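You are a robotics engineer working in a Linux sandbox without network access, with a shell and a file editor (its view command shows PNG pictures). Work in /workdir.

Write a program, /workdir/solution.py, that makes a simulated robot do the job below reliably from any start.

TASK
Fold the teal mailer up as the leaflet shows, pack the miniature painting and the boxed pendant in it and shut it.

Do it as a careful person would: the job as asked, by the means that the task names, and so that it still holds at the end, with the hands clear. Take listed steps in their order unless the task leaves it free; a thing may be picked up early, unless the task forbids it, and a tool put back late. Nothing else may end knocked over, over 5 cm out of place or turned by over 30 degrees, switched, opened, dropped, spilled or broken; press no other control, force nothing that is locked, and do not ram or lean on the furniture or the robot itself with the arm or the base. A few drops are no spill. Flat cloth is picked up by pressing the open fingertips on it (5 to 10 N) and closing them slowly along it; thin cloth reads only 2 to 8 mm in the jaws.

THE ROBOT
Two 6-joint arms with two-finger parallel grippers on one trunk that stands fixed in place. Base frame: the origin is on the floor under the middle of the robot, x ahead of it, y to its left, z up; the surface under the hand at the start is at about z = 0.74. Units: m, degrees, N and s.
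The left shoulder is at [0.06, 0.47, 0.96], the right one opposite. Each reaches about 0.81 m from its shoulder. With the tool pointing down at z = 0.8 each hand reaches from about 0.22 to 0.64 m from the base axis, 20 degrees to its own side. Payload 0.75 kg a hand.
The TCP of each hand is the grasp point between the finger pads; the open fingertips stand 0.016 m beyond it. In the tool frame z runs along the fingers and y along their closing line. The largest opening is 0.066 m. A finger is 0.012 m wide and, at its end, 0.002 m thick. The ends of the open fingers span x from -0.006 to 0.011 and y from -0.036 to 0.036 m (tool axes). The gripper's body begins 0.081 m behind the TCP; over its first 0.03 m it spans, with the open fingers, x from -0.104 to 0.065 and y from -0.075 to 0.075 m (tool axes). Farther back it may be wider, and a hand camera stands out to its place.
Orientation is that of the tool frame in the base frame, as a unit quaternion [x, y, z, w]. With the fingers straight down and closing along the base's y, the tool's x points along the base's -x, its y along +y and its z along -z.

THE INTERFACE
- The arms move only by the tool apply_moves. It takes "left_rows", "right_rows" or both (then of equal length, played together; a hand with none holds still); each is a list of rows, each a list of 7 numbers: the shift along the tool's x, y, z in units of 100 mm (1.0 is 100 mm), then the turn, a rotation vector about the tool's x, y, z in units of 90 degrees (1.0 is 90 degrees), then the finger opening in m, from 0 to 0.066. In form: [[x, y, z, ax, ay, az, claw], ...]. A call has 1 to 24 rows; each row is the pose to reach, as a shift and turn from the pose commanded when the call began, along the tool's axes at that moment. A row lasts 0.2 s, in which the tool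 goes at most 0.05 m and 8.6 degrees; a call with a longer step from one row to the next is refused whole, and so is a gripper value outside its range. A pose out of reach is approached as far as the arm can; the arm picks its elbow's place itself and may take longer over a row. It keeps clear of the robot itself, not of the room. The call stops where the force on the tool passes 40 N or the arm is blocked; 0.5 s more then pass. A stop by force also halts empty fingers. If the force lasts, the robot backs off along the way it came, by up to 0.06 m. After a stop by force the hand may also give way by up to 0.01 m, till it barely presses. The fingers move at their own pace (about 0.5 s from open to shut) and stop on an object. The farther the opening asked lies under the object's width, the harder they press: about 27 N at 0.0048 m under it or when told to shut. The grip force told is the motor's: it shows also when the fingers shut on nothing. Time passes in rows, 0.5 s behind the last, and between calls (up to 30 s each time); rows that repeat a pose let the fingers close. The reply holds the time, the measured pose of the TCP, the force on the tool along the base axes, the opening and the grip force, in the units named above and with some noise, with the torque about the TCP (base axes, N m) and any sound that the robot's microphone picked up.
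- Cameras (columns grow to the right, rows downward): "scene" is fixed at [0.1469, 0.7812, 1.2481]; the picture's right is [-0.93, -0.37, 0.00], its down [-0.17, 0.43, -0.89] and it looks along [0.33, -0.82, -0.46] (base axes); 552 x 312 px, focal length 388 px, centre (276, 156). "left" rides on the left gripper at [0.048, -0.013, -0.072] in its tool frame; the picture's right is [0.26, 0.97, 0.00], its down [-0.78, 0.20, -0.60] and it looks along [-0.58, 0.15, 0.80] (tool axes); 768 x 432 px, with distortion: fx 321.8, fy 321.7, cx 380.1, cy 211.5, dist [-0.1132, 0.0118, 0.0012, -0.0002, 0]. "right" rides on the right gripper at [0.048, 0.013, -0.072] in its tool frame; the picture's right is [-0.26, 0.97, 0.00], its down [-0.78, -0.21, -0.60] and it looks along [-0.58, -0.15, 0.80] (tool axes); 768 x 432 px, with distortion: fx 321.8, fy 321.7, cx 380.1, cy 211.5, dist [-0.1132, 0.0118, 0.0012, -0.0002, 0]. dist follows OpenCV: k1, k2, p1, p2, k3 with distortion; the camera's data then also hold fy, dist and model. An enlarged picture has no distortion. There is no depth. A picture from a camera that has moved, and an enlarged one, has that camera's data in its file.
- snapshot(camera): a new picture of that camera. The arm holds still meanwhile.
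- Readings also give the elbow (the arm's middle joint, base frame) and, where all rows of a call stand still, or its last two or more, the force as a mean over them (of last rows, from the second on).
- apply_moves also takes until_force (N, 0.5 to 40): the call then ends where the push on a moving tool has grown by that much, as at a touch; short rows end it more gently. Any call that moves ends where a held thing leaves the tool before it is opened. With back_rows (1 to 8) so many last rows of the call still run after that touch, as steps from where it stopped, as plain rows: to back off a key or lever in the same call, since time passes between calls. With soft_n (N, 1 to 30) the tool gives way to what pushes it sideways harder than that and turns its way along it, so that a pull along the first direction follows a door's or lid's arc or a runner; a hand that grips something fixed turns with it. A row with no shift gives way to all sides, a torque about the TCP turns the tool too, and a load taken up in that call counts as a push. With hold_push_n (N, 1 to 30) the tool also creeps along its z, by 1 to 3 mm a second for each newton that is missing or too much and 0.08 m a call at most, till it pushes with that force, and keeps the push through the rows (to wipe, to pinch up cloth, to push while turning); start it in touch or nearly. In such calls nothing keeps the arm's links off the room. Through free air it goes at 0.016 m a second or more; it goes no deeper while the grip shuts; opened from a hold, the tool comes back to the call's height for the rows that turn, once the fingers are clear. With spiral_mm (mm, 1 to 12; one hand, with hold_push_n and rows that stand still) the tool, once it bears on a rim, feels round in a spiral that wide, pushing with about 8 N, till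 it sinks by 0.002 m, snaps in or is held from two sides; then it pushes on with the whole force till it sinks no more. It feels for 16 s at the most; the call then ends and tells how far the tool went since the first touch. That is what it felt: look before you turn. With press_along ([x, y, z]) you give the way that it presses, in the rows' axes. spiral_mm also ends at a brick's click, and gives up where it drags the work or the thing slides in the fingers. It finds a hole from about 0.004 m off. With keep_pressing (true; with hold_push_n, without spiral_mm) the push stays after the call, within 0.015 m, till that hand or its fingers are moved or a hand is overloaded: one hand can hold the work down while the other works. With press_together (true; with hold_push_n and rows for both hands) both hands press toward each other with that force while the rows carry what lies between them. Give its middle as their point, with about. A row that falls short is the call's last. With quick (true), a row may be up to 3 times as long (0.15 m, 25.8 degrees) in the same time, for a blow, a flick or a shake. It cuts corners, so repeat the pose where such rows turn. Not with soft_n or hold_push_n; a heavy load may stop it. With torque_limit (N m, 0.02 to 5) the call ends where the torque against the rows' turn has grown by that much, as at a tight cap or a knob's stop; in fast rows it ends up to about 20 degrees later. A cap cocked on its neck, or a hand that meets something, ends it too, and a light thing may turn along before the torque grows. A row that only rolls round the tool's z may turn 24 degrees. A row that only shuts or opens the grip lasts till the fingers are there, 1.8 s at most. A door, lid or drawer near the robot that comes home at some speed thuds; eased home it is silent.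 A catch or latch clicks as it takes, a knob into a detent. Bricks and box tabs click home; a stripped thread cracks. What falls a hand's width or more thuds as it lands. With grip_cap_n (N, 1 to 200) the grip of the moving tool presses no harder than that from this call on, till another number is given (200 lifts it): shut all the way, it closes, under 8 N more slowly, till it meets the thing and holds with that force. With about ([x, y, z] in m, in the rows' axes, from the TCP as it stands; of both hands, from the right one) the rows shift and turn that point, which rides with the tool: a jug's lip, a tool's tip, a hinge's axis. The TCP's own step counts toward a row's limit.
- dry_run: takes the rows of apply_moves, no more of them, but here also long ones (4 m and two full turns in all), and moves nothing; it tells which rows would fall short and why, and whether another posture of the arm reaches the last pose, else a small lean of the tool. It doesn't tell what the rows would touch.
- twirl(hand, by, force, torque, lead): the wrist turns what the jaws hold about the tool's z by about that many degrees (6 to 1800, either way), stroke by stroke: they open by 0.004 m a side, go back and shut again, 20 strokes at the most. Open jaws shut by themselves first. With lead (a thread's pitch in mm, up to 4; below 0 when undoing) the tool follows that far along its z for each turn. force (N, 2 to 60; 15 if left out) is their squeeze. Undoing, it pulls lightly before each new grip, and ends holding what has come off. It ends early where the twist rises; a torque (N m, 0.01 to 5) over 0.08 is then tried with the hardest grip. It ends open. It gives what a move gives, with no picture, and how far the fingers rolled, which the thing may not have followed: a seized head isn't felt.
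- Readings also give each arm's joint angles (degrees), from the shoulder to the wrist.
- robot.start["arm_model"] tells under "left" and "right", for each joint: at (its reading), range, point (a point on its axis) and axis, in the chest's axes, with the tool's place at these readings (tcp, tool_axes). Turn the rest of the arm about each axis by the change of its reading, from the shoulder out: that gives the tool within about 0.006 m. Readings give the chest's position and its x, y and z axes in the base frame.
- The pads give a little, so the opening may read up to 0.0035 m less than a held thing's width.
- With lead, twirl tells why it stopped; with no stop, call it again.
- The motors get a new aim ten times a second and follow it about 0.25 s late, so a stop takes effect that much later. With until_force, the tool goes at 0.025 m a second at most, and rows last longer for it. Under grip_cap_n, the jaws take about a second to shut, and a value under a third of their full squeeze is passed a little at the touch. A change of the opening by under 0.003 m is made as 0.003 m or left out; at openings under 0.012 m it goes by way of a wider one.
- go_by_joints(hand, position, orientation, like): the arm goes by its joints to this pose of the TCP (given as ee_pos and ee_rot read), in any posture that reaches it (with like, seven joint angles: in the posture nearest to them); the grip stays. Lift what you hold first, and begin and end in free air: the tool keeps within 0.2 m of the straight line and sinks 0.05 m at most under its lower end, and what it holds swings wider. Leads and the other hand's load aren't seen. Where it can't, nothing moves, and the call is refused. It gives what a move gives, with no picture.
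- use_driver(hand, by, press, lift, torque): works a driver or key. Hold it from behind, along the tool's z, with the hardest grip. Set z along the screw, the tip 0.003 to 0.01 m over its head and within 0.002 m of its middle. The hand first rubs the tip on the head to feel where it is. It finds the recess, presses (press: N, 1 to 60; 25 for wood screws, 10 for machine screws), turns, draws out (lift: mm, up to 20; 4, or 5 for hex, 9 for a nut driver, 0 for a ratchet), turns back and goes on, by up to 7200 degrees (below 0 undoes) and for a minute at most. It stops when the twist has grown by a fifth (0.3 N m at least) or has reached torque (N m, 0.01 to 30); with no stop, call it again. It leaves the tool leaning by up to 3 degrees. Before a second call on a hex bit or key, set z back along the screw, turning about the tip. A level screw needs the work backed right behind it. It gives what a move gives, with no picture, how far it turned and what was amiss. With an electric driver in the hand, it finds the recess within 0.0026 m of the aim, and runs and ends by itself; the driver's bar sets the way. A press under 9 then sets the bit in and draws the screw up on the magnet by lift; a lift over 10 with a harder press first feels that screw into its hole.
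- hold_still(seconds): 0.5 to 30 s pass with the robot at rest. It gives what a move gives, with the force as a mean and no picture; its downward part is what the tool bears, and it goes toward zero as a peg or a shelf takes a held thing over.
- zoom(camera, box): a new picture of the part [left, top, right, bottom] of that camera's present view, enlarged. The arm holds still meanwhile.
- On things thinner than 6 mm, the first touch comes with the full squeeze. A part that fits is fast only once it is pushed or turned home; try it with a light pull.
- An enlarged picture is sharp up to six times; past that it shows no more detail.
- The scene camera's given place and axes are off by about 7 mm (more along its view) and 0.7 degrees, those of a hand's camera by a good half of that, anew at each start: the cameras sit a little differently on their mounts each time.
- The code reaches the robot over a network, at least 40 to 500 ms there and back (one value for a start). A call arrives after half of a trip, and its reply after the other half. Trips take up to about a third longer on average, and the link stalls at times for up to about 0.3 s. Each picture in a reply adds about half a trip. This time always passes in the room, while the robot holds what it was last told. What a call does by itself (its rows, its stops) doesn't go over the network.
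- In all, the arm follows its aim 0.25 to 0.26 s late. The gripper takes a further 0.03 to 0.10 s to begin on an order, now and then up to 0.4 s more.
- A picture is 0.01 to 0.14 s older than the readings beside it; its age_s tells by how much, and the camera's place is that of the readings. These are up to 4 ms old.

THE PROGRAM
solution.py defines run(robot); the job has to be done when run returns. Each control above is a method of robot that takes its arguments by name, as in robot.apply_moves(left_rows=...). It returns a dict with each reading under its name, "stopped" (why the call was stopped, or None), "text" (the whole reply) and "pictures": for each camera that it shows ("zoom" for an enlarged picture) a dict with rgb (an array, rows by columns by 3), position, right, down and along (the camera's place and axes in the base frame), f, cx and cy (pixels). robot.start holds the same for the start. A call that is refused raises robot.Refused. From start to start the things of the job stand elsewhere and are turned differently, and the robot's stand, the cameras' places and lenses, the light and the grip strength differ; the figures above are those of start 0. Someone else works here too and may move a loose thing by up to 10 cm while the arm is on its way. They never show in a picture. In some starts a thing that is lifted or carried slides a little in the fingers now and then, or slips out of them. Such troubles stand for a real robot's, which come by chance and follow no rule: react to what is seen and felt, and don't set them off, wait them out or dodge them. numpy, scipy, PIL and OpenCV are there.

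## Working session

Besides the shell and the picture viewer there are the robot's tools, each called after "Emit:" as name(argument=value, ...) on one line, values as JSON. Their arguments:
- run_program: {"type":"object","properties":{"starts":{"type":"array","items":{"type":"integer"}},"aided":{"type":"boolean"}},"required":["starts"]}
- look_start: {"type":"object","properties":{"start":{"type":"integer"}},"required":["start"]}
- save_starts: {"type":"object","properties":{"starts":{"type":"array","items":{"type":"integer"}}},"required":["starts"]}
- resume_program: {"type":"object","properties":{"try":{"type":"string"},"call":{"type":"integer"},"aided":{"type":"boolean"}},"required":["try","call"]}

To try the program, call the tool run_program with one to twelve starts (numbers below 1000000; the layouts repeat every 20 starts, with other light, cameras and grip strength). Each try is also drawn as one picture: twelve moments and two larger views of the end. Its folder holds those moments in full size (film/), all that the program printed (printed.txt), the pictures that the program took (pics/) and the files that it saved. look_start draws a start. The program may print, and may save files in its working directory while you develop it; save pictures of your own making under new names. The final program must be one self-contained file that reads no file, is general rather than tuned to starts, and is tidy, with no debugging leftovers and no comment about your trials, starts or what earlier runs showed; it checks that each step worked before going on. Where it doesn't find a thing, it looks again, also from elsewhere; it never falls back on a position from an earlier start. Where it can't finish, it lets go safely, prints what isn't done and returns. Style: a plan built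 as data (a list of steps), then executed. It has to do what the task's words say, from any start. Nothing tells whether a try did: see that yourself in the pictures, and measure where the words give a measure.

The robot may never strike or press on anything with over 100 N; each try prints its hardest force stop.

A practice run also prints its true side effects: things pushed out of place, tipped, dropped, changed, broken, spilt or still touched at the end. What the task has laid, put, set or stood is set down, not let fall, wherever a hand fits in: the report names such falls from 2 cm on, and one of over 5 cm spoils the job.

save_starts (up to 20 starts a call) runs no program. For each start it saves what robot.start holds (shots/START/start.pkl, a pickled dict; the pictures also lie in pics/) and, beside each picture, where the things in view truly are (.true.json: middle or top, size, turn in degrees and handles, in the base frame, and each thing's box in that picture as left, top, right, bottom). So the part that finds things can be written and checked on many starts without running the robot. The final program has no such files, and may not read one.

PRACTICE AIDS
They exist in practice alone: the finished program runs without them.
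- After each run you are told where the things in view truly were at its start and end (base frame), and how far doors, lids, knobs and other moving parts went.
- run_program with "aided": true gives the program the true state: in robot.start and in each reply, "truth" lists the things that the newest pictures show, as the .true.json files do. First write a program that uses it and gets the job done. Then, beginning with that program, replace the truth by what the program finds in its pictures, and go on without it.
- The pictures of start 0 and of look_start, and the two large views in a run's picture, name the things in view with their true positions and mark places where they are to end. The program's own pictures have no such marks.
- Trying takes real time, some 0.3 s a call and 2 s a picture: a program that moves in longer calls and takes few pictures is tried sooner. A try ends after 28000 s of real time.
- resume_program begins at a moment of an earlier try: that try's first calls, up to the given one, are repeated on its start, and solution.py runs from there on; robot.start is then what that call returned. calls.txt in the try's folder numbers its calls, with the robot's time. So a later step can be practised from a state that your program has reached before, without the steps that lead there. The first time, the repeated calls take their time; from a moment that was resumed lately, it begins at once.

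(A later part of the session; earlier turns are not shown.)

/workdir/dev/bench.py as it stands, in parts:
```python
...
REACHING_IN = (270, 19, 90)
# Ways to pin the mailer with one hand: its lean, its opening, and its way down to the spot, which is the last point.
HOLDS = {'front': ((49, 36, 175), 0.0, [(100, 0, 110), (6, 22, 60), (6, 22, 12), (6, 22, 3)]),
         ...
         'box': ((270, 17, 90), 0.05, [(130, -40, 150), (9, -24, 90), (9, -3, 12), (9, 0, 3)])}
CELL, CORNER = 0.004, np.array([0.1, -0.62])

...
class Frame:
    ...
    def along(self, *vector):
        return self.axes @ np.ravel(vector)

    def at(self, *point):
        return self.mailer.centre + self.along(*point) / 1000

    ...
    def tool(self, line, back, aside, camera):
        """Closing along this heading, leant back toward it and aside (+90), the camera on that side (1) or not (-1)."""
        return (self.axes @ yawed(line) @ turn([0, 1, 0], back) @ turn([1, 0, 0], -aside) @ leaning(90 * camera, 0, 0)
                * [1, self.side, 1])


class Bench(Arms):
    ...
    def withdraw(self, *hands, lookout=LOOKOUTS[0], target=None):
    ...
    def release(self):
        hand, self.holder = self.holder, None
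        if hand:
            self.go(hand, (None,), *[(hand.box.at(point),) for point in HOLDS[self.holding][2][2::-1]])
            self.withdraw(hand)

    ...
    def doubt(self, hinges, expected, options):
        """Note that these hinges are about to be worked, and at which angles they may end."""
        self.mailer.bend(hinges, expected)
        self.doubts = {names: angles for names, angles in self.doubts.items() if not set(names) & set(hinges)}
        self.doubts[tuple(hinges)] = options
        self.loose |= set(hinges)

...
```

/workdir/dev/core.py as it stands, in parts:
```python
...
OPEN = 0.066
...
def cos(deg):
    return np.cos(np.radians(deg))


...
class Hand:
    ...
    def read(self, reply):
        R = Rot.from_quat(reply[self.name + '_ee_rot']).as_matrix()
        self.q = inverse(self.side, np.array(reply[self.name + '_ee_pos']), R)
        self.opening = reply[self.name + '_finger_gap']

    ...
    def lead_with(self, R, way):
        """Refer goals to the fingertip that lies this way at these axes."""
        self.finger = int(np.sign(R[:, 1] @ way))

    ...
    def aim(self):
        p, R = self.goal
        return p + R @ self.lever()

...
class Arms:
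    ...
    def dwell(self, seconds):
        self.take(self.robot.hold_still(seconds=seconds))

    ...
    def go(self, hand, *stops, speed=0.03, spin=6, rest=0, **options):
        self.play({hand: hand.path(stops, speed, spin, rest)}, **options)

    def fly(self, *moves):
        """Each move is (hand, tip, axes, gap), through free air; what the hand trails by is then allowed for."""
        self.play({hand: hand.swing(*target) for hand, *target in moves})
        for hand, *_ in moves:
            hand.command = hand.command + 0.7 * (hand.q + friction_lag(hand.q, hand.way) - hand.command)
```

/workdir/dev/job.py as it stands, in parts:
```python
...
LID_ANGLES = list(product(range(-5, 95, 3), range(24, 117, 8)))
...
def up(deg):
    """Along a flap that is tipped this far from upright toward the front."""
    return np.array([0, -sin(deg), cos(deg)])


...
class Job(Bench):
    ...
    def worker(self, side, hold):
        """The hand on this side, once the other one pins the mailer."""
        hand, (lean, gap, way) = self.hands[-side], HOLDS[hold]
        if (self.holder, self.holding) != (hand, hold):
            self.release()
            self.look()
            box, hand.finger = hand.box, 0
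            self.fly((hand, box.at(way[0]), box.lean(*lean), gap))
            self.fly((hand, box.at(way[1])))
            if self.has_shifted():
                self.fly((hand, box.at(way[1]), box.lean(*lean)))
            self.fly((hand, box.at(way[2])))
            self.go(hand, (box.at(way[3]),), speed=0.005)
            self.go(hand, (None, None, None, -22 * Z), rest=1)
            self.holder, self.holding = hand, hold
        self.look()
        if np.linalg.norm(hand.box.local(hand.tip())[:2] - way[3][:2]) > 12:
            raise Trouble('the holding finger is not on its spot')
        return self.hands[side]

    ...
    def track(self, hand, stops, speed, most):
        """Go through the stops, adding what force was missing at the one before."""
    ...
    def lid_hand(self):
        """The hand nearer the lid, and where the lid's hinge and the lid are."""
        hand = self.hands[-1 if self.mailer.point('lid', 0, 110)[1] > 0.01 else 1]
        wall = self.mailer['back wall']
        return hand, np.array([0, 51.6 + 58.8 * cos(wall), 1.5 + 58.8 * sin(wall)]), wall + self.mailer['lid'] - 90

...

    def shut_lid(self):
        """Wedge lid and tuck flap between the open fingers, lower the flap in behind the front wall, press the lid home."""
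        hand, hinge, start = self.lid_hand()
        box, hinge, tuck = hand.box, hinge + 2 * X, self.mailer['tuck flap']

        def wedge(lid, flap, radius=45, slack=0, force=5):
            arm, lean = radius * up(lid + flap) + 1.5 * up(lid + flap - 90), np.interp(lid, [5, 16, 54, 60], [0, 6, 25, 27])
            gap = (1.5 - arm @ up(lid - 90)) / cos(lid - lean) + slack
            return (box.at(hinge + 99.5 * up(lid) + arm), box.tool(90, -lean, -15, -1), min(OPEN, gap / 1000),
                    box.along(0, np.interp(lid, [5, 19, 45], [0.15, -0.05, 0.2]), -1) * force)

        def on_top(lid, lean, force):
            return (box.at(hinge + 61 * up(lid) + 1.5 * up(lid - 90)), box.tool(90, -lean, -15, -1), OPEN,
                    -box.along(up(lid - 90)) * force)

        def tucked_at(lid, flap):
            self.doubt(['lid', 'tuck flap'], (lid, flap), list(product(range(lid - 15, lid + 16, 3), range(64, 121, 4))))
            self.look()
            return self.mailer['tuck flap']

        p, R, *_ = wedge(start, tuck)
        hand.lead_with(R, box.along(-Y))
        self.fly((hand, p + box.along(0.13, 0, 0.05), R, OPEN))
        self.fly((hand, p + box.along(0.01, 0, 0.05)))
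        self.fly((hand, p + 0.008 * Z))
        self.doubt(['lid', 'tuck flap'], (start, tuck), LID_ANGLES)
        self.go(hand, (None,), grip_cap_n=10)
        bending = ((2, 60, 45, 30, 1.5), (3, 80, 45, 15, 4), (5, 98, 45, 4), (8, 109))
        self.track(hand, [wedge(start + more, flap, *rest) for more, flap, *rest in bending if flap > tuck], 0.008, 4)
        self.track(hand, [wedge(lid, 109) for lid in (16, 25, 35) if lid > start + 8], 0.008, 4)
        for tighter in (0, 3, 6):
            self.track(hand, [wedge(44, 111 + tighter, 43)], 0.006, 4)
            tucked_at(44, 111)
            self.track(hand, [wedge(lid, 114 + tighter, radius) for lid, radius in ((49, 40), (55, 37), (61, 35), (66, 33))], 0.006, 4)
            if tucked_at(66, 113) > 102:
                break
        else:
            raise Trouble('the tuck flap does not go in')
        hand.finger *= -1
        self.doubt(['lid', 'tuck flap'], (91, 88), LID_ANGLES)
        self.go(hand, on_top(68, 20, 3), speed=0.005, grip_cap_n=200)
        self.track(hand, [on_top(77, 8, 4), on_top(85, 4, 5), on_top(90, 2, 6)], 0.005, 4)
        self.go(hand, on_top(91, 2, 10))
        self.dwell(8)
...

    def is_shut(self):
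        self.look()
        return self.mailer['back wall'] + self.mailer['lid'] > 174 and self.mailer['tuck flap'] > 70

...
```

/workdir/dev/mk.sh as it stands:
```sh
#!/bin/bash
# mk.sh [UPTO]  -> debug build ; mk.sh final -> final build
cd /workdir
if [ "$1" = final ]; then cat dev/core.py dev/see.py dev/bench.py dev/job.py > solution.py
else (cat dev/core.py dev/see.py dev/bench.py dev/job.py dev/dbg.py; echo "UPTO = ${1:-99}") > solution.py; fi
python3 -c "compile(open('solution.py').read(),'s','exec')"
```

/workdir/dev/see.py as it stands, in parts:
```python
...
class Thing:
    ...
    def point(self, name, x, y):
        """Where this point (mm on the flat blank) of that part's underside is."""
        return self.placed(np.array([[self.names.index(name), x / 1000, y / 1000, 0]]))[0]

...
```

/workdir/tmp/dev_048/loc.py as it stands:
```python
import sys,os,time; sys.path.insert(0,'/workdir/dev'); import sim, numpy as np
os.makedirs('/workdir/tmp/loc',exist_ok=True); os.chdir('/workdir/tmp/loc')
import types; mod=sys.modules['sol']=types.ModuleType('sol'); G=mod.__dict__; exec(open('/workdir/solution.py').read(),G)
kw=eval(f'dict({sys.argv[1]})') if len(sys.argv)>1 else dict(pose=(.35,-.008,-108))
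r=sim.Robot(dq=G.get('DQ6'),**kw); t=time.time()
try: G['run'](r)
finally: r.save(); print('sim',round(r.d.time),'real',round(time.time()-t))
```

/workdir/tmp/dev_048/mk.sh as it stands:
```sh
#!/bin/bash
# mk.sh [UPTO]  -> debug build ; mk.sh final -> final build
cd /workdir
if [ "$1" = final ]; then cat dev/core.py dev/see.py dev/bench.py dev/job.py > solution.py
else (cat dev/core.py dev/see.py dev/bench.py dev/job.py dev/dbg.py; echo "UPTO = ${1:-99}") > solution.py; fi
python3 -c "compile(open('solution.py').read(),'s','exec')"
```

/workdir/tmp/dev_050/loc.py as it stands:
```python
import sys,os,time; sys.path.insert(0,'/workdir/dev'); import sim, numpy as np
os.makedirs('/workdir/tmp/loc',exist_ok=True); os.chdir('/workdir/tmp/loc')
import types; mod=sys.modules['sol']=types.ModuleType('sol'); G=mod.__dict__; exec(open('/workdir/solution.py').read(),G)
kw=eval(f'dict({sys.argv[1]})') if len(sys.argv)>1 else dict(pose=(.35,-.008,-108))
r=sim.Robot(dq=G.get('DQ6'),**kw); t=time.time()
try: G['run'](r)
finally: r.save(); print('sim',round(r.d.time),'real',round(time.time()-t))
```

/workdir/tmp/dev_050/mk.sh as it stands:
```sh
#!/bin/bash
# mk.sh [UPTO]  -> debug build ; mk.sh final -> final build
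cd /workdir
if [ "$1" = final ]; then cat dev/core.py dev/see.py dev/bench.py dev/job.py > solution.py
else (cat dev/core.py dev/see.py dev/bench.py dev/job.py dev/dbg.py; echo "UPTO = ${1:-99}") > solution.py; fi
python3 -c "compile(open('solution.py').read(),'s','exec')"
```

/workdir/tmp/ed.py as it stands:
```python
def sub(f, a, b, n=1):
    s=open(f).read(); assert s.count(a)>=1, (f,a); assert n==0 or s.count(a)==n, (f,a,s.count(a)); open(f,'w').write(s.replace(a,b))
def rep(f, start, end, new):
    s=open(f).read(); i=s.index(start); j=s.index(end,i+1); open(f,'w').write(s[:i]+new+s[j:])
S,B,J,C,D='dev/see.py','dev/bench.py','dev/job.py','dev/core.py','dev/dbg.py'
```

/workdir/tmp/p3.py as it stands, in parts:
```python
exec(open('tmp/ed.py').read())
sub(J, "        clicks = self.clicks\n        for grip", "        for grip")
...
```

```bash
cd /workdir && sed -n 1,32p tmp/loc/log.txt | cut -c1-170; sed -n 1,110p dev/sim.py | cut -c1-260
```

```text
   0     0 ACT find the things
   2     6   mv  l [200. -38. 170.] e[ 0.1 -0.3 -1.3] g66 r [200. -38. 170.] e[ 0.1 -0.3 -1.3] g66 [358 -0 -90] bw=91 fw=89 lbe=90 lfe=90 liw=89 llw=95 low=90 lwt=90 rbe=
   2     6 PLACES 1 0.2 {'flat': array([355.,   0., -90.]), 'home': array([355.,   0., -90.])}
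   2     6 STEP 1 find the things True x1 [358 -0 -90] bw=91 fw=89 lbe=90 lfe=90 liw=89 llw=95 low=90 lwt=90 rbe=90 rfe=90 riw=89 rlw=95 row=90 rwt=90 tf=45
   2     6 ACT shut the lid
   3     9   mv  r [132.  18. 242.] e[-0.6 -0.7  0.7] g66 [358 -0 -90] 
   4    10   mv  r [ 12.  18. 242.] e[-0.9 -0.8 -1.6] g66 [358 -0 -90] 
   5    11   mv  r [  2.  18. 200.] e[ 1.1  0.9 -1.8] g66 [358 -0 -90] 
   6    12   mv  r [  2.  18. 200.] e[ 0.9  0.5 -1.8] g66 [358 -0 -90] 
   7    13   mv  r [  2.   7. 182.] e[1.2 1.7 5.1] g66 f[-0.  0. -2.] [358 -0 -90] l=4 tf=52
   8    14   mv  r [  2.  -0. 166.] e[1.2 0.8 2.3] g61 f[-1.  1. -7.] [358 0 -90] lwt=87 l=8 rwt=87 tf=69
   9    15   mv  r [  2.  -3. 150.] e[-0.6 -1.5  2.3] g51 f[-3.  2. -9.] [360 2 -90] l=12 tf=89
  10    16   mv  r [  2.  -5. 139.] e[-1.  -0.7  3. ] g45 f[-4.  2. -9.] [360 2 -90] l=15 tf=103
  11    17   mv  r [  2. -14. 131.] e[-1.6 -4.3  4.4] g45 f[-0. -0. -5.] [362 2 -90] l=23 tf=96
  12    18   mv  r [  2. -25. 120.] e[-2.  -2.7  1.7] g46 f[-2.  2. -8.] [370 3 -90] l=32 tf=92
  13    19   mv  r [  2. -34. 106.] e[ 0.6  1.2 -0.7] g48 f[-3.  3. -9.] [382 0 -90] l=46 tf=80
  14    20   mv  r [  2. -38.  94.] e[0.7 0.9 1.5] g47 f[ 0.  1. -5.] [382 0 -90] l=53 tf=78
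  15    21   mv  r [  2. -37.  88.] e[ 0.9  0.4 -1.4] g43 f[ 0.  1. -5.] [409 0 -90] l=60 tf=71
  16    22   mv  r [  2. -39.  81.] e[ 1.6  1.9 -1.1] g42 f[ 0.  1. -4.] [411 -0 -90] l=65 tf=68
  17    23   mv  r [  2. -41.  74.] e[ 1.7  2.  -0.4] g41 f[ 0.  0. -4.] [411 -0 -90] l=69 tf=65
  18    23   mv  r [  2. -42.  68.] e[ 1.5  0.7 -0.5] g42 f[-0.  0. -4.] [411 -0 -90] l=73 tf=60
  19    25   mv  r [  2. -36.  93.] e[ 2.5  1.1 -3.7] g45 f[ 0.  1. -5.] [444 -2 -90] l=60 tf=67
  20    27   mv  r [  2. -35.  87.] e[ 2.   0.5 -3.7] g42 f[-0.  1. -5.] [475 -3 -89] l=63
  21    28   mv  r [  2. -37.  81.] e[2.9 3.  2.8] g40 f[ 0.  0. -3.] [477 -3 -89] 
  22    29   mv  r [  2. -39.  74.] e[2.1 2.7 2.1] g40 f[-2.  2. -6.] [477 -2 -89] l=68 tf=61
  23    30   mv  r [  2. -40.  68.] e[ 1.5  0.2 -4.2] g41 f[-4.  2. -7.] [477 -2 -89] l=76 tf=58
  24    32   mv  r [  2. -34.  92.] e[ 2.8  0.6 -5. ] g44 f[ 0.  1. -5.] [511 -5 -89] l=61 tf=66
  25    33   mv  r [  2. -33.  87.] e[ 2.3  0.2 -4.4] g41 f[ 0.  1. -5.] [544 -6 -88] l=64
  26    34   mv  r [  2. -35.  81.] e[2.9 2.9 2.9] g40 f[ 0.  1. -3.] [546 -6 -88] 
  27    35   mv  r [  2. -37.  74.] e[2.5 2.6 2. ] g39 f[-2.  2. -5.] [546 -6 -88] l=69 tf=60
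  28    36   mv  r [  2. -38.  68.] e[ 1.7  0.6 -4.2] g40 f[-3.  3. -7.] [547 -6 -88] l=76 tf=57
  28    36 TROUBLE shut the lid: the tuck flap does not go in
"""Own rough MuJoCo model of the robot and mailer, for clearance and reach checks."""
import numpy as np, mujoco, cv2, sys, os
from scipy.spatial.transform import Rotation as Rot
UP,FORE,HAND,KINK=0.30585,0.3,0.19973,np.radians(11.226)
SG={'left':-1,'right':1}
def Rz(a): c,s=np.cos(a),np.sin(a); return np.array([[c,-s,0],[s,c,0],[0,0,1.]])
def Ry(a): c,s=np.cos(a),np.sin(a); return np.array([[c,0,s],[0,1.,0],[-s,0,c]])
def shoulder(h): return np.array([0.06,-0.47*SG[h],0.96])
def fk(h,q):
    A=Rz(q[0]); e=shoulder(h)+A@Ry(q[1]+KINK)[:,2]*UP; B=A@Ry(q[1]+q[2]); R=B@Rz(q[3])@Ry(q[4])@Rz(q[5]); return e+B[:,2]*FORE+R[:,2]*HAND,R
def ik(h,p,R):
    w=p-R[:,2]*HAND-shoulder(h); d=np.linalg.norm(w); c=min((d*d-UP**2-FORE**2)/(2*UP*FORE),.999)
    e=np.arccos(c); q0=np.arctan2(w[1],w[0]); q1=np.arctan2(np.hypot(w[0],w[1]),w[2])-np.arctan2(FORE*np.sin(e),UP+FORE*c)-KINK; q2=e+KINK
    M=(Rz(q0)@Ry(q1+q2)).T@R
    return np.array([q0,q1,q2,np.arctan2(M[1,2],M[0,2]),np.arccos(np.clip(M[2,2],-1,1)),np.arctan2(M[2,1],-M[2,0])])
KP=np.array([70,280,350,50,100,20.])
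def lagmid(q):
    g=np.sin(q[1]+KINK)*0.7+np.sin(q[1]+q[2])*0.3
    hi=np.array([.2,np.interp(g,[.4,.65,.8,.9],[.45,.3,.12,-.25]),np.interp(g,[.4,.65,.85],[.4,.5,1.]),.25,.25,.3])
    lo=np.array([-.2,np.interp(g,[.37,.62,.71,.85],[-.52,-1.05,-1.4,-2.]),np.interp(g,[.4,.65,.8,.9],[-.5,-.35,-.15,.15]),-.25,-.3,-.3])
    return np.radians((hi+lo)/2)
FRIC=np.radians([.2,.68,.43,.25,.27,.3])*KP
def f(v): return ' '.join(f'{x:.6g}' for x in np.ravel(v))
def mir(P,s): return [(s*x,y) for x,y in P]
def sym(P): return P+mir(P,-1)
# name: parent, pivot(x,y), axis, polygon, crease length
PAN={'front wall':('base',(0,-51.4),(-1,0,0),sym([(84,-52.4),(84,-110.5)]),170),'back wall':('base',(0,51.6),(1,0,0),sym([(84,52.6),(84,109.4)]),170),
     'lid':('back wall',(0,110.4),(1,0,0),sym([(76.2,111.4),(76.2,209)]),154),'tuck flap':('lid',(0,209.9),(1,0,0),sym([(72.4,211),(72.4,238),(70,251),(63,259),(52,263)]),145)}
for n,s in(('right',1),('left',-1)):
    ear=[(86,54),(86,108.3),(106.5,107),(132.4,93),(132.4,58)]
    PAN[n+' front ear']=('front wall',(85*s,0),(0,-s,0),[(s*x,-y) for x,y in ear],54)
    PAN[n+' back ear']=('back wall',(85*s,0),(0,-s,0),mir(ear,s),54)
    PAN[n+' outer wall']=('base',(88.3*s,0),(0,-s,0),mir([(89.3,-53),(89.3,53),(146.5,53),(146.5,-53)],s),103)
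    PAN[n+' wall top']=(n+' outer wall',(147.2*s,0),(0,-s,0),mir([(147.9,-49),(147.9,49),(153.5,49),(153.5,-49)],s),100)
    PAN[n+' inner wall']=(n+' wall top',(154.2*s,0),(0,-s,0),mir([(155,-48.5),(155,48.5),(211,46),(211,-46)],s),97)
    PAN[n+' lid wing']=('lid',(77.2*s,0),(0,-s,0),mir([(78,112),(90,115),(100,121.6),(110,131.5),(120,144.5),(126.9,155),(126.9,185.5),(80,203),(78,203)],s),91)
YIELD=np.radians(15); MY=float(os.environ.get('MY',1.6e-3)); KEEP=.65; SOFT=float(os.environ.get('SOFT',1))
RANGE={}
def build(pose,items,edge):
    meshes=[]
    def panel(n,origin):
        out=''
        for k,(par,piv,ax,poly,L) in PAN.items():
            if par!=n: continue
            o=np.array([*piv,0])/1000; V=[np.array([x,y,z])/1000-o for x,y in poly for z in(-1.5,1.5)]
            meshes.append(f'<mesh name="{k}" vertex="{f(V)}"/>')
            out+=f'<body name="{k}" pos="{f(o-origin)}"><joint name="{k}" axis="{f(ax)}" range="{f(RANGE.get(k.split(" ",1)[-1] if k.startswith(("left","right")) else k,(-30,175)))}" stiffness="{MY*L/YIELD}" damping="0.004" armature="2e-5" frictionloss="0.001"
        return out
    mail=f'<body name="base" pos="{pose[0]} {pose[1]} 0.7415" euler="0 0 {pose[2]}"><freejoint name="base"/><geom name="base" type="box" size=".0875 .0505 .0015" class="card"/>{panel("base",np.zeros(3))}</body>'
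    its=''.join(f'<body name="{n}" pos="{p[0]} {p[1]} {0.74+s[2]/2}" euler="0 0 {p[2]}"><freejoint name="{n}"/><geom name="{n}" type="box" size="{f(np.array(s)/2)}" mass="0.04" friction=".5" rgba=".8 .3 .7 1"/></body>' for n,s,p in zip(('miniature painting','b
    arms='';act='';eq=''
    for s in(1,-1): meshes.append(f'<mesh name="fin{s}" vertex="{f([(x,s*y,z) for x0,x1,t,z in((-.0035,.0085,.002,.016),(-.03,.03,.02,-.06),(-.03,.03,.02,-.08)) for x in(x0,x1) for y in(0,t)])}"/>')
    for h in SG:
        J=lambda i,ax,r:f'<joint name="{h}{i}" axis="{ax}" range="{-r} {r}" armature="{[.1,.4,.3,.05,.05,.02][i]}" damping="{KP[i]*0.08}" frictionloss="{FRIC[i]}"/>'
        I='<inertial pos="0 0 0" mass="0.3" diaginertia=".001 .001 .001"/>'; B='gravcomp="1"'
        def box(n,x,y,z): return f'<geom name="{h} {n}" type="box" class="hand" pos="{f([np.mean(x),np.mean(y),np.mean(z)])}" size="{f([np.ptp(x)/2,np.ptp(y)/2,np.ptp(z)/2])}" contype="{2 if h=="left" else 4}" conaffinity="{5 if h=="left" else 3}"/>'
        ct=f'contype="{2 if h=="left" else 4}" conaffinity="{5 if h=="left" else 3}"'
        fin=''.join(f'<body name="{h}f{s}" {B}><inertial pos="0 0 0" mass="0.05" diaginertia="1e-5 1e-5 1e-5"/><joint name="{h}f{s}" type="slide" axis="0 {s} 0" range="0 0.034" damping="150" armature="1"/><geom name="{h} finger{s}" type="mesh" mesh="fin{s}" cl
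        cy=.013*SG[h]
        e=Ry(KINK)[:,2]*UP
        arms+=f'''<body pos="{f(shoulder(h))}" {B}>{I}{J(0,"0 0 1",180)}<body {B}>{I}{J(1,"0 1 0",180)}<body pos="{f(e)}" {B}>{I}{J(2,"0 1 0",180)}<geom name="{h} forearm" type="capsule" fromto="0 0 0 0 0 .3" size=".035" class="hand" {ct}/>
        <body pos="0 0 {FORE}" {B}>{I}{J(3,"0 0 1",180)}<body {B}>{I}{J(4,"0 1 0",130)}<body name="{h}" pos="0 0 {HAND}" {B}><inertial pos="0 0 -.1" mass="0.5" diaginertia=".001 .001 .001"/>{J(5,"0 0 1",180)}
        {box("rail",(-.03,.025),(-.075,.075),(-.111,-.081))}{box("motor",(-.035,.035),(-.035,.035),(-.2,-.11))}{box("d405",(-.104,-.03),(-.022,.022),(-.14,-.088))}{box("cam",(.03,.065),(cy-.018,cy+.018),(-.1,-.062))}{fin}</body></body></body></body></body></bo
        act+=''.join(f'<position name="{h}{i}" joint="{h}{i}" kp="{KP[i]}"/>' for i in range(6))+f'<position name="{h}g" joint="{h}f1" kp="22000" forcerange="-54 54"/>'
        eq+=f'<joint joint1="{h}f1" joint2="{h}f-1" solref="0.004 1" solimp=".99 .999 .001"/>'
    return f'''<mujoco><option timestep="0.002" integrator="implicitfast" cone="elliptic" impratio="10" noslip_iterations="3"><flag multiccd="enable"/></option>
    <default><geom solref="0.005 1" solimp=".97 .995 .001"/><default class="card"><geom solimp=".995 .9995 .0005" density="170" friction=".3" rgba=".2 .6 .6 1"/></default><default class="hand"><geom solimp=".995 .9995 .0005" mass="0" friction=".5" rgba=".25 .2
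    <asset>{''.join(meshes)}</asset><worldbody><geom name="table" type="box" pos="{edge+.4} 0 .72" size=".4 .8 .02" friction=".4" rgba=".8 .7 .5 1"/><geom name="stand" type="box" pos="0.04 0 .63" size=".12 .6 .2" rgba=".5 .5 .5 1"/>{mail}{its}{arms}</worldbody
class Refused(Exception): pass
class Robot:
    Refused=Refused
    def __init__(s,pose=(.37,0,-90),items=((.37,.33,-90),(.37,-.33,-90)),edge=.2,angles={},dq=None):
        s.m=m=mujoco.MjModel.from_xml_string(build(pose,items,edge)); s.d=d=mujoco.MjData(m); s.cmd={}; s.g={}; s.dq=dq or {h:np.zeros(6) for h in SG}
        s.qa=np.array([m.joint(k).qposadr[0] for k in PAN]); s.near={}; s.frames=[]; s.latched=set(); s.lim={}
        for k,a in angles.items():
            for n in PAN:
                if n.endswith(k): i=m.joint(n).qposadr[0]; d.qpos[i]=m.qpos_spring[i]=np.radians(a)
        s.jid=[m.joint(k).id for k in PAN]; s.my=np.array([MY*v[4] for v in PAN.values()]); s.top=m.qpos_spring[s.qa]/KEEP+YIELD
        s.ai={h:[m.actuator(f'{h}{i}').id for i in range(6)] for h in SG}; s.ji={h:[m.joint(f'{h}{i}').qposadr[0] for i in range(6)] for h in SG}
        for h in SG:
            q=ik(h,np.array([.33,-.25*SG[h],1.02]),np.diag([-1.,1,-1])); s.cmd[h]=q; d.qpos[s.ji[h]]=d.ctrl[s.ai[h]]=q+s.dq[h]; s.g[h]=.066
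            for k in(1,-1): d.joint(f'{h}f{k}').qpos=.033
            d.actuator(h+'g').ctrl=.033
        names=[m.geom(i).name for i in range(m.ngeom)]
        hand=[i for i,n in enumerate(names) if n.split()[-1] in('rail','motor','d405','cam','forearm','finger1','finger-1')]
        s.pairs=[(i,j) for i in hand for j in range(m.ngeom) if (j not in hand and 'finger' not in names[i]) or (j in hand and j>i and names[i].split()[0]!=names[j].split()[0])]
        s.names=names; s.step(50); s.start=s.reply()
    def step(s,n):
        for _ in range(n//5):
            mujoco.mj_step(s.m,s.d,5); q=s.d.qpos[s.qa]; s.top=np.maximum(s.top,q); s.m.qpos_spring[s.qa]=r=KEEP*(s.top-YIELD); s.m.jnt_stiffness[s.jid]=s.my*np.interp(s.top,[YIELD,1.5],[1,SOFT])/(s.top-r)
            for n_ in('left','right'):
                if n_ not in s.latched:
                    ids=[s.m.joint(f'{n_} {k}') for k in('outer wall','wall top','inner wall')]; a=np.degrees([s.d.qpos[j.qposadr[0]] for j in ids])
                    if abs(a[0]-90)<8 and a[1]+a[2]>174:
                        s.latched.add(n_)
                        for j in ids: j.range[:]=np.radians([89,91])
    def watch(s):
        X=s.d.geom_xpos; rb=s.m.geom_rbound
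        for i,j in s.pairs:
            if np.linalg.norm(X[i]-X[j])<rb[i]+rb[j]+.02:
                x=mujoco.mj_geomDistance(s.m,s.d,i,j,.02,None)
                if x<.0199 and x!=0: k=s.names[i]+'|'+s.names[j]; s.near[k]=min(s.near.get(k,1),x)
        for c in s.d.contact:
            a,b=s.names[c.geom1],s.names[c.geom2]
            if 'finger' in b: a,b=b,a
            if 'finger' in a and 'finger' not in b: s.near['~'+a.split()[0][0]+':'+b]=0
    def report(s,tag=''):
        n=sorted((v,k) for k,v in s.near.items() if k[0]!='~')
        print('   ',tag,'touch',[k[1:] for k in s.near if k[0]=='~'],'near',[f'{k} {v*1000:.0f}' for v,k in n[:5]],{k:round(v,2) for k,v in s.lim.items()} or ''); s.near={}; s.lim={}
    def reply(s):
```

```bash
cd /workdir && cat > tmp/p4.py <<'EOF'
exec(open('tmp/ed.py').read())
rep(B, "# Ways to pin the mailer", "CELL, CORNER =", '''# Ways to keep the mailer in place with one hand: its lean, its opening, how hard it presses down, and its way to the
# spot, which is the last point.
HOLDS = {'front': ((49, 36, 175), 0.0, 22, [(100, 0, 110), (6, 22, 60), (6, 22, 12), (6, 22, 3)]),
         'middle': ((-40, 4, 56), 0.0, 22, [(120, -10, 120), (2, -4, 80), (2, -4, 12), (2, -4, 3)]),
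         'wall': ((12, 39, 137), 0.0, 22, [(160, -15, 120), (122, -12, 50), (122, -12, 12), (122, -12, 3)]),
         'inside': ((-35, 10, 89), 0.0, 22, [(190, -15, 130), (56, -14, 90), (46, -10, 12), (46, -10, 3)]),
         'box': ((270, 17, 90), 0.05, 22, [(130, -40, 150), (9, -24, 90), (9, -3, 12), (9, 0, 3)]),
         'behind': ((30, 55, 120), 0.0, 0, [(170, 70, 100), (100, 85, 55), (8, 70, 45), (8, 56, 45)])}
''')
sub(B, "HOLDS[self.holding][2][2::-1]", "HOLDS[self.holding][3][2::-1]")
sub(J, "hand, (lean, gap, way) = self.hands[-side], HOLDS[hold]", "hand, (lean, gap, push, way) = self.hands[-side], HOLDS[hold]")
sub(J, "(None, None, None, -22 * Z), rest=1)", "(None, None, None, -push * Z), rest=1)")
sub(B, """        self.doubts = {names: angles for names, angles in self.doubts.items() if not set(names) & set(hinges)}
""", "")
rep(J, "    def shut_lid(self):", "    def is_shut(self):", '''    def shut_lid(self):
        """Wedge lid and tuck flap between the open fingers, lower the flap in behind the front wall, press the lid home."""
        self.worker(self.lid_hand()[0].side, 'behind')
        hand, hinge, start = self.hands[-self.holder.side], *self.lid_hand()[1:]
        box, hinge, tuck = hand.box, hinge + 2 * X, self.mailer['tuck flap']

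        def wedge(lid, flap, radius=45, slack=0, share=1):
            arm, lean = radius * up(lid + flap) + 1.5 * up(lid + flap - 90), np.interp(lid, [5, 16, 54, 60], [0, 6, 25, 27])
            gap = (1.5 - arm @ up(lid - 90)) / cos(lid - lean) + slack
            push = -4.5 * up(lid + flap - 90) - 2.8 * up(lid - 90) * (slack < 10)
            return box.at(hinge + 99.5 * up(lid) + arm), box.tool(90, -lean, -15, -1), min(OPEN, gap / 1000), share * box.along(push)

        def on_top(lid, lean, force):
            return (box.at(hinge + 61 * up(lid) + 1.5 * up(lid - 90)), box.tool(90, -lean, -15, -1), OPEN,
                    -box.along(up(lid - 90)) * force)

        p, R, *_ = wedge(start, tuck)
        hand.lead_with(R, box.along(-Y))
        self.fly((hand, p + box.along(0.13, 0, 0.05), R, OPEN))
        self.fly((hand, p + box.along(0.01, 0, 0.05)))
        self.fly((hand, p + 0.008 * Z))
        self.doubt(['lid', 'tuck flap'], (91, 88), LID_ANGLES)
        bending = ((2, 60, 45, 30, 0.3), (3, 80, 45, 15, 0.8), (5, 98, 45, 4), (8, 109))
        self.track(hand, [wedge(min(start + more, max(start - more, 46)), flap, *rest) for more, flap, *rest in bending if flap > tuck], 0.008, 4)
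        lowering = ((16, 109), (25, 110), (35, 111, 44), (44, 113, 42), (50, 115, 40), (56, 115, 37), (61, 115, 35), (66, 115, 33))
        self.track(hand, [wedge(*row) for row in lowering if row[0] > min(start + 8, 46)], 0.007, 4)
        hand.finger *= -1
        self.track(hand, [on_top(68, 20, 3)], 0.005, 4)
        self.track(hand, [on_top(77, 8, 4), on_top(85, 4, 5), on_top(90, 2, 6)], 0.005, 4)
        self.go(hand, on_top(91, 2, 10))
        self.dwell(8)
        self.go(hand, (None,), (hand.aim() + 0.08 * Z,), speed=0.01)
        self.withdraw(hand)
        self.release()

''')
EOF
python3 tmp/p4.py; dev/mk.sh
A="'front wall':89,'back wall':90,'left front ear':89,'right front ear':89,'left back ear':89,'right back ear':89,'left outer wall':90,'right outer wall':90,'left wall top':90,'right wall top':90,'left inner wall':89,'right inner wall':89,'left lid wing':95,'right lid wing':95"
echo "$A" > tmp/A.txt
FROM=31 TO=32 timeout 500 python3 dev/loc.py "pose=(.358,0,-90),angles={$A,'tuck flap':45}" | tail -4 | cut -c1-400; sed -n 5,40p tmp/loc/log.txt | cut -c1-150
FROM=31 TO=32 timeout 500 python3 dev/loc.py "pose=(.358,0,-90),angles={$A,'tuck flap':50,'lid':53}" | tail -4 | cut -c1-400; sed -n 5,36p tmp/loc/log.txt | cut -c1-150
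```

```text
32 shut the lid False x5 [283 -0 -86] bw=92 fw=84 lbe=90 lfe=89 liw=89 llw=95 low=89 lwt=87 l=67 rbe=90 rfe=90 riw=89 rlw=95 row=90 rwt=87 tf=100
     touch ['r:tuck flap', 'l:back wall', 'r:lid', 'r:front wall'] near ['left rail|lid -0', 'left rail|tuck flap 0', 'left rail|left lid wing 9', 'left d405|left lid wing 17', 'left d405|lid 18'] 
step 32, 281 s, real 24 s; shut the lid x5 False
sim 281 real 24
   2     6 ACT shut the lid
   4    16   mv  l [170.  70. 100.] e[ 0.   0.3 -0.5] g-1 [358 0 -90] 
   5    17   mv  l [100.  85.  55.] e[-1.5 -1.7 -0.5] g-1 [358 0 -90] 
   6    18   mv  l [ 8. 70. 45.] e[-0.7 -1.1  0.2] g-1 [358 0 -90] 
   7    19   mv  l [ 8. 56. 45.] e[0.6 2.7 3.9] g-1 [358 0 -90] 
   8    20   mv  l [ 8. 56. 45.] e[0.6 2.7 3.9] g-1 [358 -0 -90] 
   9    22   mv  r [132.  18. 242.] e[-0.6 -0.7  0.7] g66 [358 -0 -90] 
  10    24   mv  r [ 12.  18. 242.] e[-0.9 -0.8 -1.6] g66 [358 -0 -90] 
  11    24   mv  r [  2.  18. 200.] e[ 1.1  0.9 -1.9] g66 [358 -0 -90] 
  12    25   mv  r [  2.   6. 181.] e[-0.3 -1.   5.3] g66 f[ 0. -1. -1.] [358 0 -90] l=4 tf=52
  13    26   mv  r [  2.  -1. 166.] e[-0.2 -1.4  2.4] g61 f[-2.  1. -6.] [358 0 -90] lwt=87 l=8 rwt=87 tf=70
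  14    27   mv  r [  2.  -4. 150.] e[-2.1 -6.   1.7] g51 f[-3.  0. -9.] [358 1 -90] l=13 tf=88
  15    28   mv  r [  2.  -5. 139.] e[-2.  -0.3  3.9] g45 f[-4.  3. -8.] [358 1 -90] tf=104
  16    30   mv  r [  2. -14. 131.] e[-2.1 -4.2  5.5] g45 f[-0. -0. -4.] [358 1 -90] l=20 tf=99
  17    31   mv  r [  2. -24. 120.] e[-2.2 -4.4  1.7] g46 f[-2.  3. -8.] [358 1 -90] l=30 tf=104
  18    32   mv  r [  2. -32. 106.] e[-2.2 -2.4  2. ] g46 f[-3.  5. -8.] [358 1 -90] l=39 tf=108
  19    32   mv  r [  2. -36.  94.] e[-2.2 -1.2  2.6] g45 f[-3.  6. -8.] [358 1 -90] l=46 tf=112
  20    33   mv  r [  2. -37.  86.] e[-2.2  0.   4.4] g43 f[-3.  7. -7.] [358 1 -90] l=49 tf=115
  21    34   mv  r [  2. -39.  80.] e[-2.2 -1.8 -0.6] g42 f[-3.  7. -7.] [358 1 -90] l=56
  22    35   mv  r [  2. -40.  74.] e[-2.2 -0.4  2.2] g41 f[-2.  6. -5.] [358 1 -90] l=58
  23    35   mv  r [  2. -41.  68.] e[-2.1  0.7  4.1] g42 f[-1.  6. -6.] [358 1 -90] l=61
  24    37   mv  r [ 2. -5. 85.] e[0.8 6.7 2.5] g66 f[ 0. -1. -3.] [356 0 -90] fw=84 tf=100
  25    38   mv  r [ 2. -8. 75.] e[0.7 4.9 4.2] g66 f[ 0. -1. -4.] [353 0 -90] l=70
  26    39   mv  r [  2. -10.  67.] e[ 1.2  1.7 -1.6] g66 f[-1. -1. -7.] [351 0 -90] l=86 tf=92
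  27    39   mv  r [  2. -10.  62.] e[ 1.4  1.5 -0.6] g66 f[ 0. -1. -7.] [350 -0 -90] l=91 tf=89
  28    40   mv  r [  2. -10.  61.] e[1.4 1.6 0.4] g66 f[  0.   0. -10.] [350 -0 -90] 
  30    51   mv  r [  2. -10. 141.] e[0.3 2.4 5.5] g66 [349 1 -90] l=66 tf=100
  31    54   mv  r [200. -38. 170.] e[0.3 0.5 0.7] g66 [349 1 -90] 
  32    56   mv  l [170.  70. 100.] e[2.9 3.  3.6] g-1 [349 1 -90] 
  34    65   mv  l [200. -38. 170.] e[ 1.2  1.  -0. ] g66 [349 1 -90] 
  34    65 ACT shut the lid
  36    75   mv  l [170.  70. 100.] e[0.7 1.1 0.2] g-1 [349 1 -90] 
  37    76   mv  l [100.  85.  55.] e[-1.5 -1.7 -0.6] g-1 [349 1 -90] 
  38    77   mv  l [ 8. 70. 45.] e[-0.7 -1.1  0.3] g-1 [349 1 -90] 
  39    78   mv  l [ 8. 56. 45.] e[0.5 2.6 4. ] g-1 [349 1 -90] 
  40    79   mv  l [ 8. 56. 45.] e[0.5 2.6 4. ] g-1 [349 1 -90] 
32 shut the lid False x5 [364 -7 -81] bw=92 fw=89 lbe=90 lfe=90 liw=89 llw=95 low=90 lwt=87 l=54 rbe=90 rfe=90 riw=89 rlw=95 row=90 rwt=87 tf=50
     touch ['r:tuck flap', 'l:back wall', 'r:lid'] near [] 
step 32, 284 s, real 20 s; shut the lid x5 False
sim 284 real 20
   2     6 ACT shut the lid
   4    16   mv  l [170.  70. 100.] e[ 0.   0.3 -0.5] g-1 [358 -0 -90] 
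   5    17   mv  l [100.  85.  55.] e[-1.5 -1.7 -0.5] g-1 [358 -0 -90] 
   6    18   mv  l [ 8. 70. 45.] e[-0.7 -1.1  0.2] g-1 [358 -0 -90] 
   7    19   mv  l [ 8. 56. 45.] e[0.6 2.6 3.9] g-1 [358 -0 -90] 
   8    20   mv  l [ 8. 56. 45.] e[0.6 2.6 3.9] g-1 [358 -0 -90] 
   9    23   mv  r [132. -75. 156.] e[-0.1 -0.2 -0.2] g66 [358 -0 -90] 
  10    25   mv  r [ 12. -75. 156.] e[-0.4 -0.4  0.8] g66 [358 -0 -90] 
  11    26   mv  r [  2. -75. 114.] e[ 0.5  0.5 -0.6] g66 [358 -0 -90] 
  12    26   mv  r [  2. -72. 102.] e[ 1.8  1.3 -1.7] g66 f[ 0.  1. -1.] [358 -0 -90] l=58 tf=52
  13    27   mv  r [  2. -63.  91.] e[ 1.6  2.3 -1.1] g66 f[-0.  2. -2.] [358 -0 -90] l=65 tf=58
  14    28   mv  r [  2. -51.  86.] e[-0.2 -3.4 -2.9] g56 f[-0.  1. -3.] [362 1 -89] l=71
  15    29   mv  r [  2. -42.  87.] e[-2.2 -5.  -0.3] g50 f[ 0.  2. -1.] [367 3 -88] l=69 tf=60
  16    29   mv  r [  2. -38.  86.] e[-0.7 -6.6 -3.9] g43 f[-0.  3. -3.] [370 3 -86] l=72
  17    30   mv  r [  2. -39.  80.] e[-0.8 -4.6 -1.6] g42 f[-0.  4. -2.] [370 3 -86] l=74 tf=65
  18    31   mv  r [  2. -40.  74.] e[-1.  -3.6 -0.7] g41 f[-1.  6. -1.] [370 4 -86] l=76 tf=68
  19    32   mv  r [  2. -41.  68.] e[-1.1 -2.8 -0.4] g42 f[-2.  7. -1.] [370 4 -86] l=79 tf=69
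  20    33   mv  r [ 2. -6. 85.] e[ 0.4 -2.1 -1.8] g66 f[-0. -1. -3.] [363 -0 -88] lwt=87 l=76 rwt=87 tf=56
  21    34   mv  r [ 2. -9. 75.] e[-0.9 -4.3 -3.3] g66 f[ 0. -1. -4.] [363 -0 -88] l=81 tf=50
  22    35   mv  r [  2. -10.  67.] e[-0.9 -3.1 -0.3] g66 f[ 1. -0. -3.] [363 -0 -88] fw=91 l=86 tf=48
  23    36   mv  r [  2. -11.  62.] e[-1.9 -1.6  4.7] g66 f[ 0.  1. -5.] [363 0 -88] tf=45
  24    37   mv  r [  2. -11.  61.] e[-1.9 -1.6  5.5] g66 f[  0.   0. -10.] [363 0 -88] tf=43
  26    47   mv  r [  2. -11. 141.] e[0.1 1.6 3.6] g66 [359 -2 -88] fw=89 l=54 tf=50
  27    50   mv  r [200. -38. 170.] e[ 0.2  0.2 -0.6] g66 [359 -2 -88] 
  28    53   mv  l [170.  70. 100.] e[2.9 3.  3.6] g-1 [359 -2 -88] 
  30    62   mv  l [200. -38. 170.] e[ 1.2  1.  -0. ] g66 [359 -2 -88] 
  30    62 ACT shut the lid
  32    71   mv  l [170.  70. 100.] e[1.3 1.7 0.2] g-1 [359 -2 -88] 
  33    72   mv  l [100.  85.  55.] e[-2.  -2.2 -0.5] g-1 [359 -2 -88] 
  34    74   mv  l [ 8. 70. 45.] e[-0.9 -1.3  0.3] g-1 [359 -2 -88] 
  35    75   mv  l [ 8. 56. 45.] e[0.5 2.5 4. ] g-1 [359 -2 -88] 
  36    75   mv  l [ 8. 56. 45.] e[0.5 2.5 4. ] g-1 [359 -2 -88] 
```

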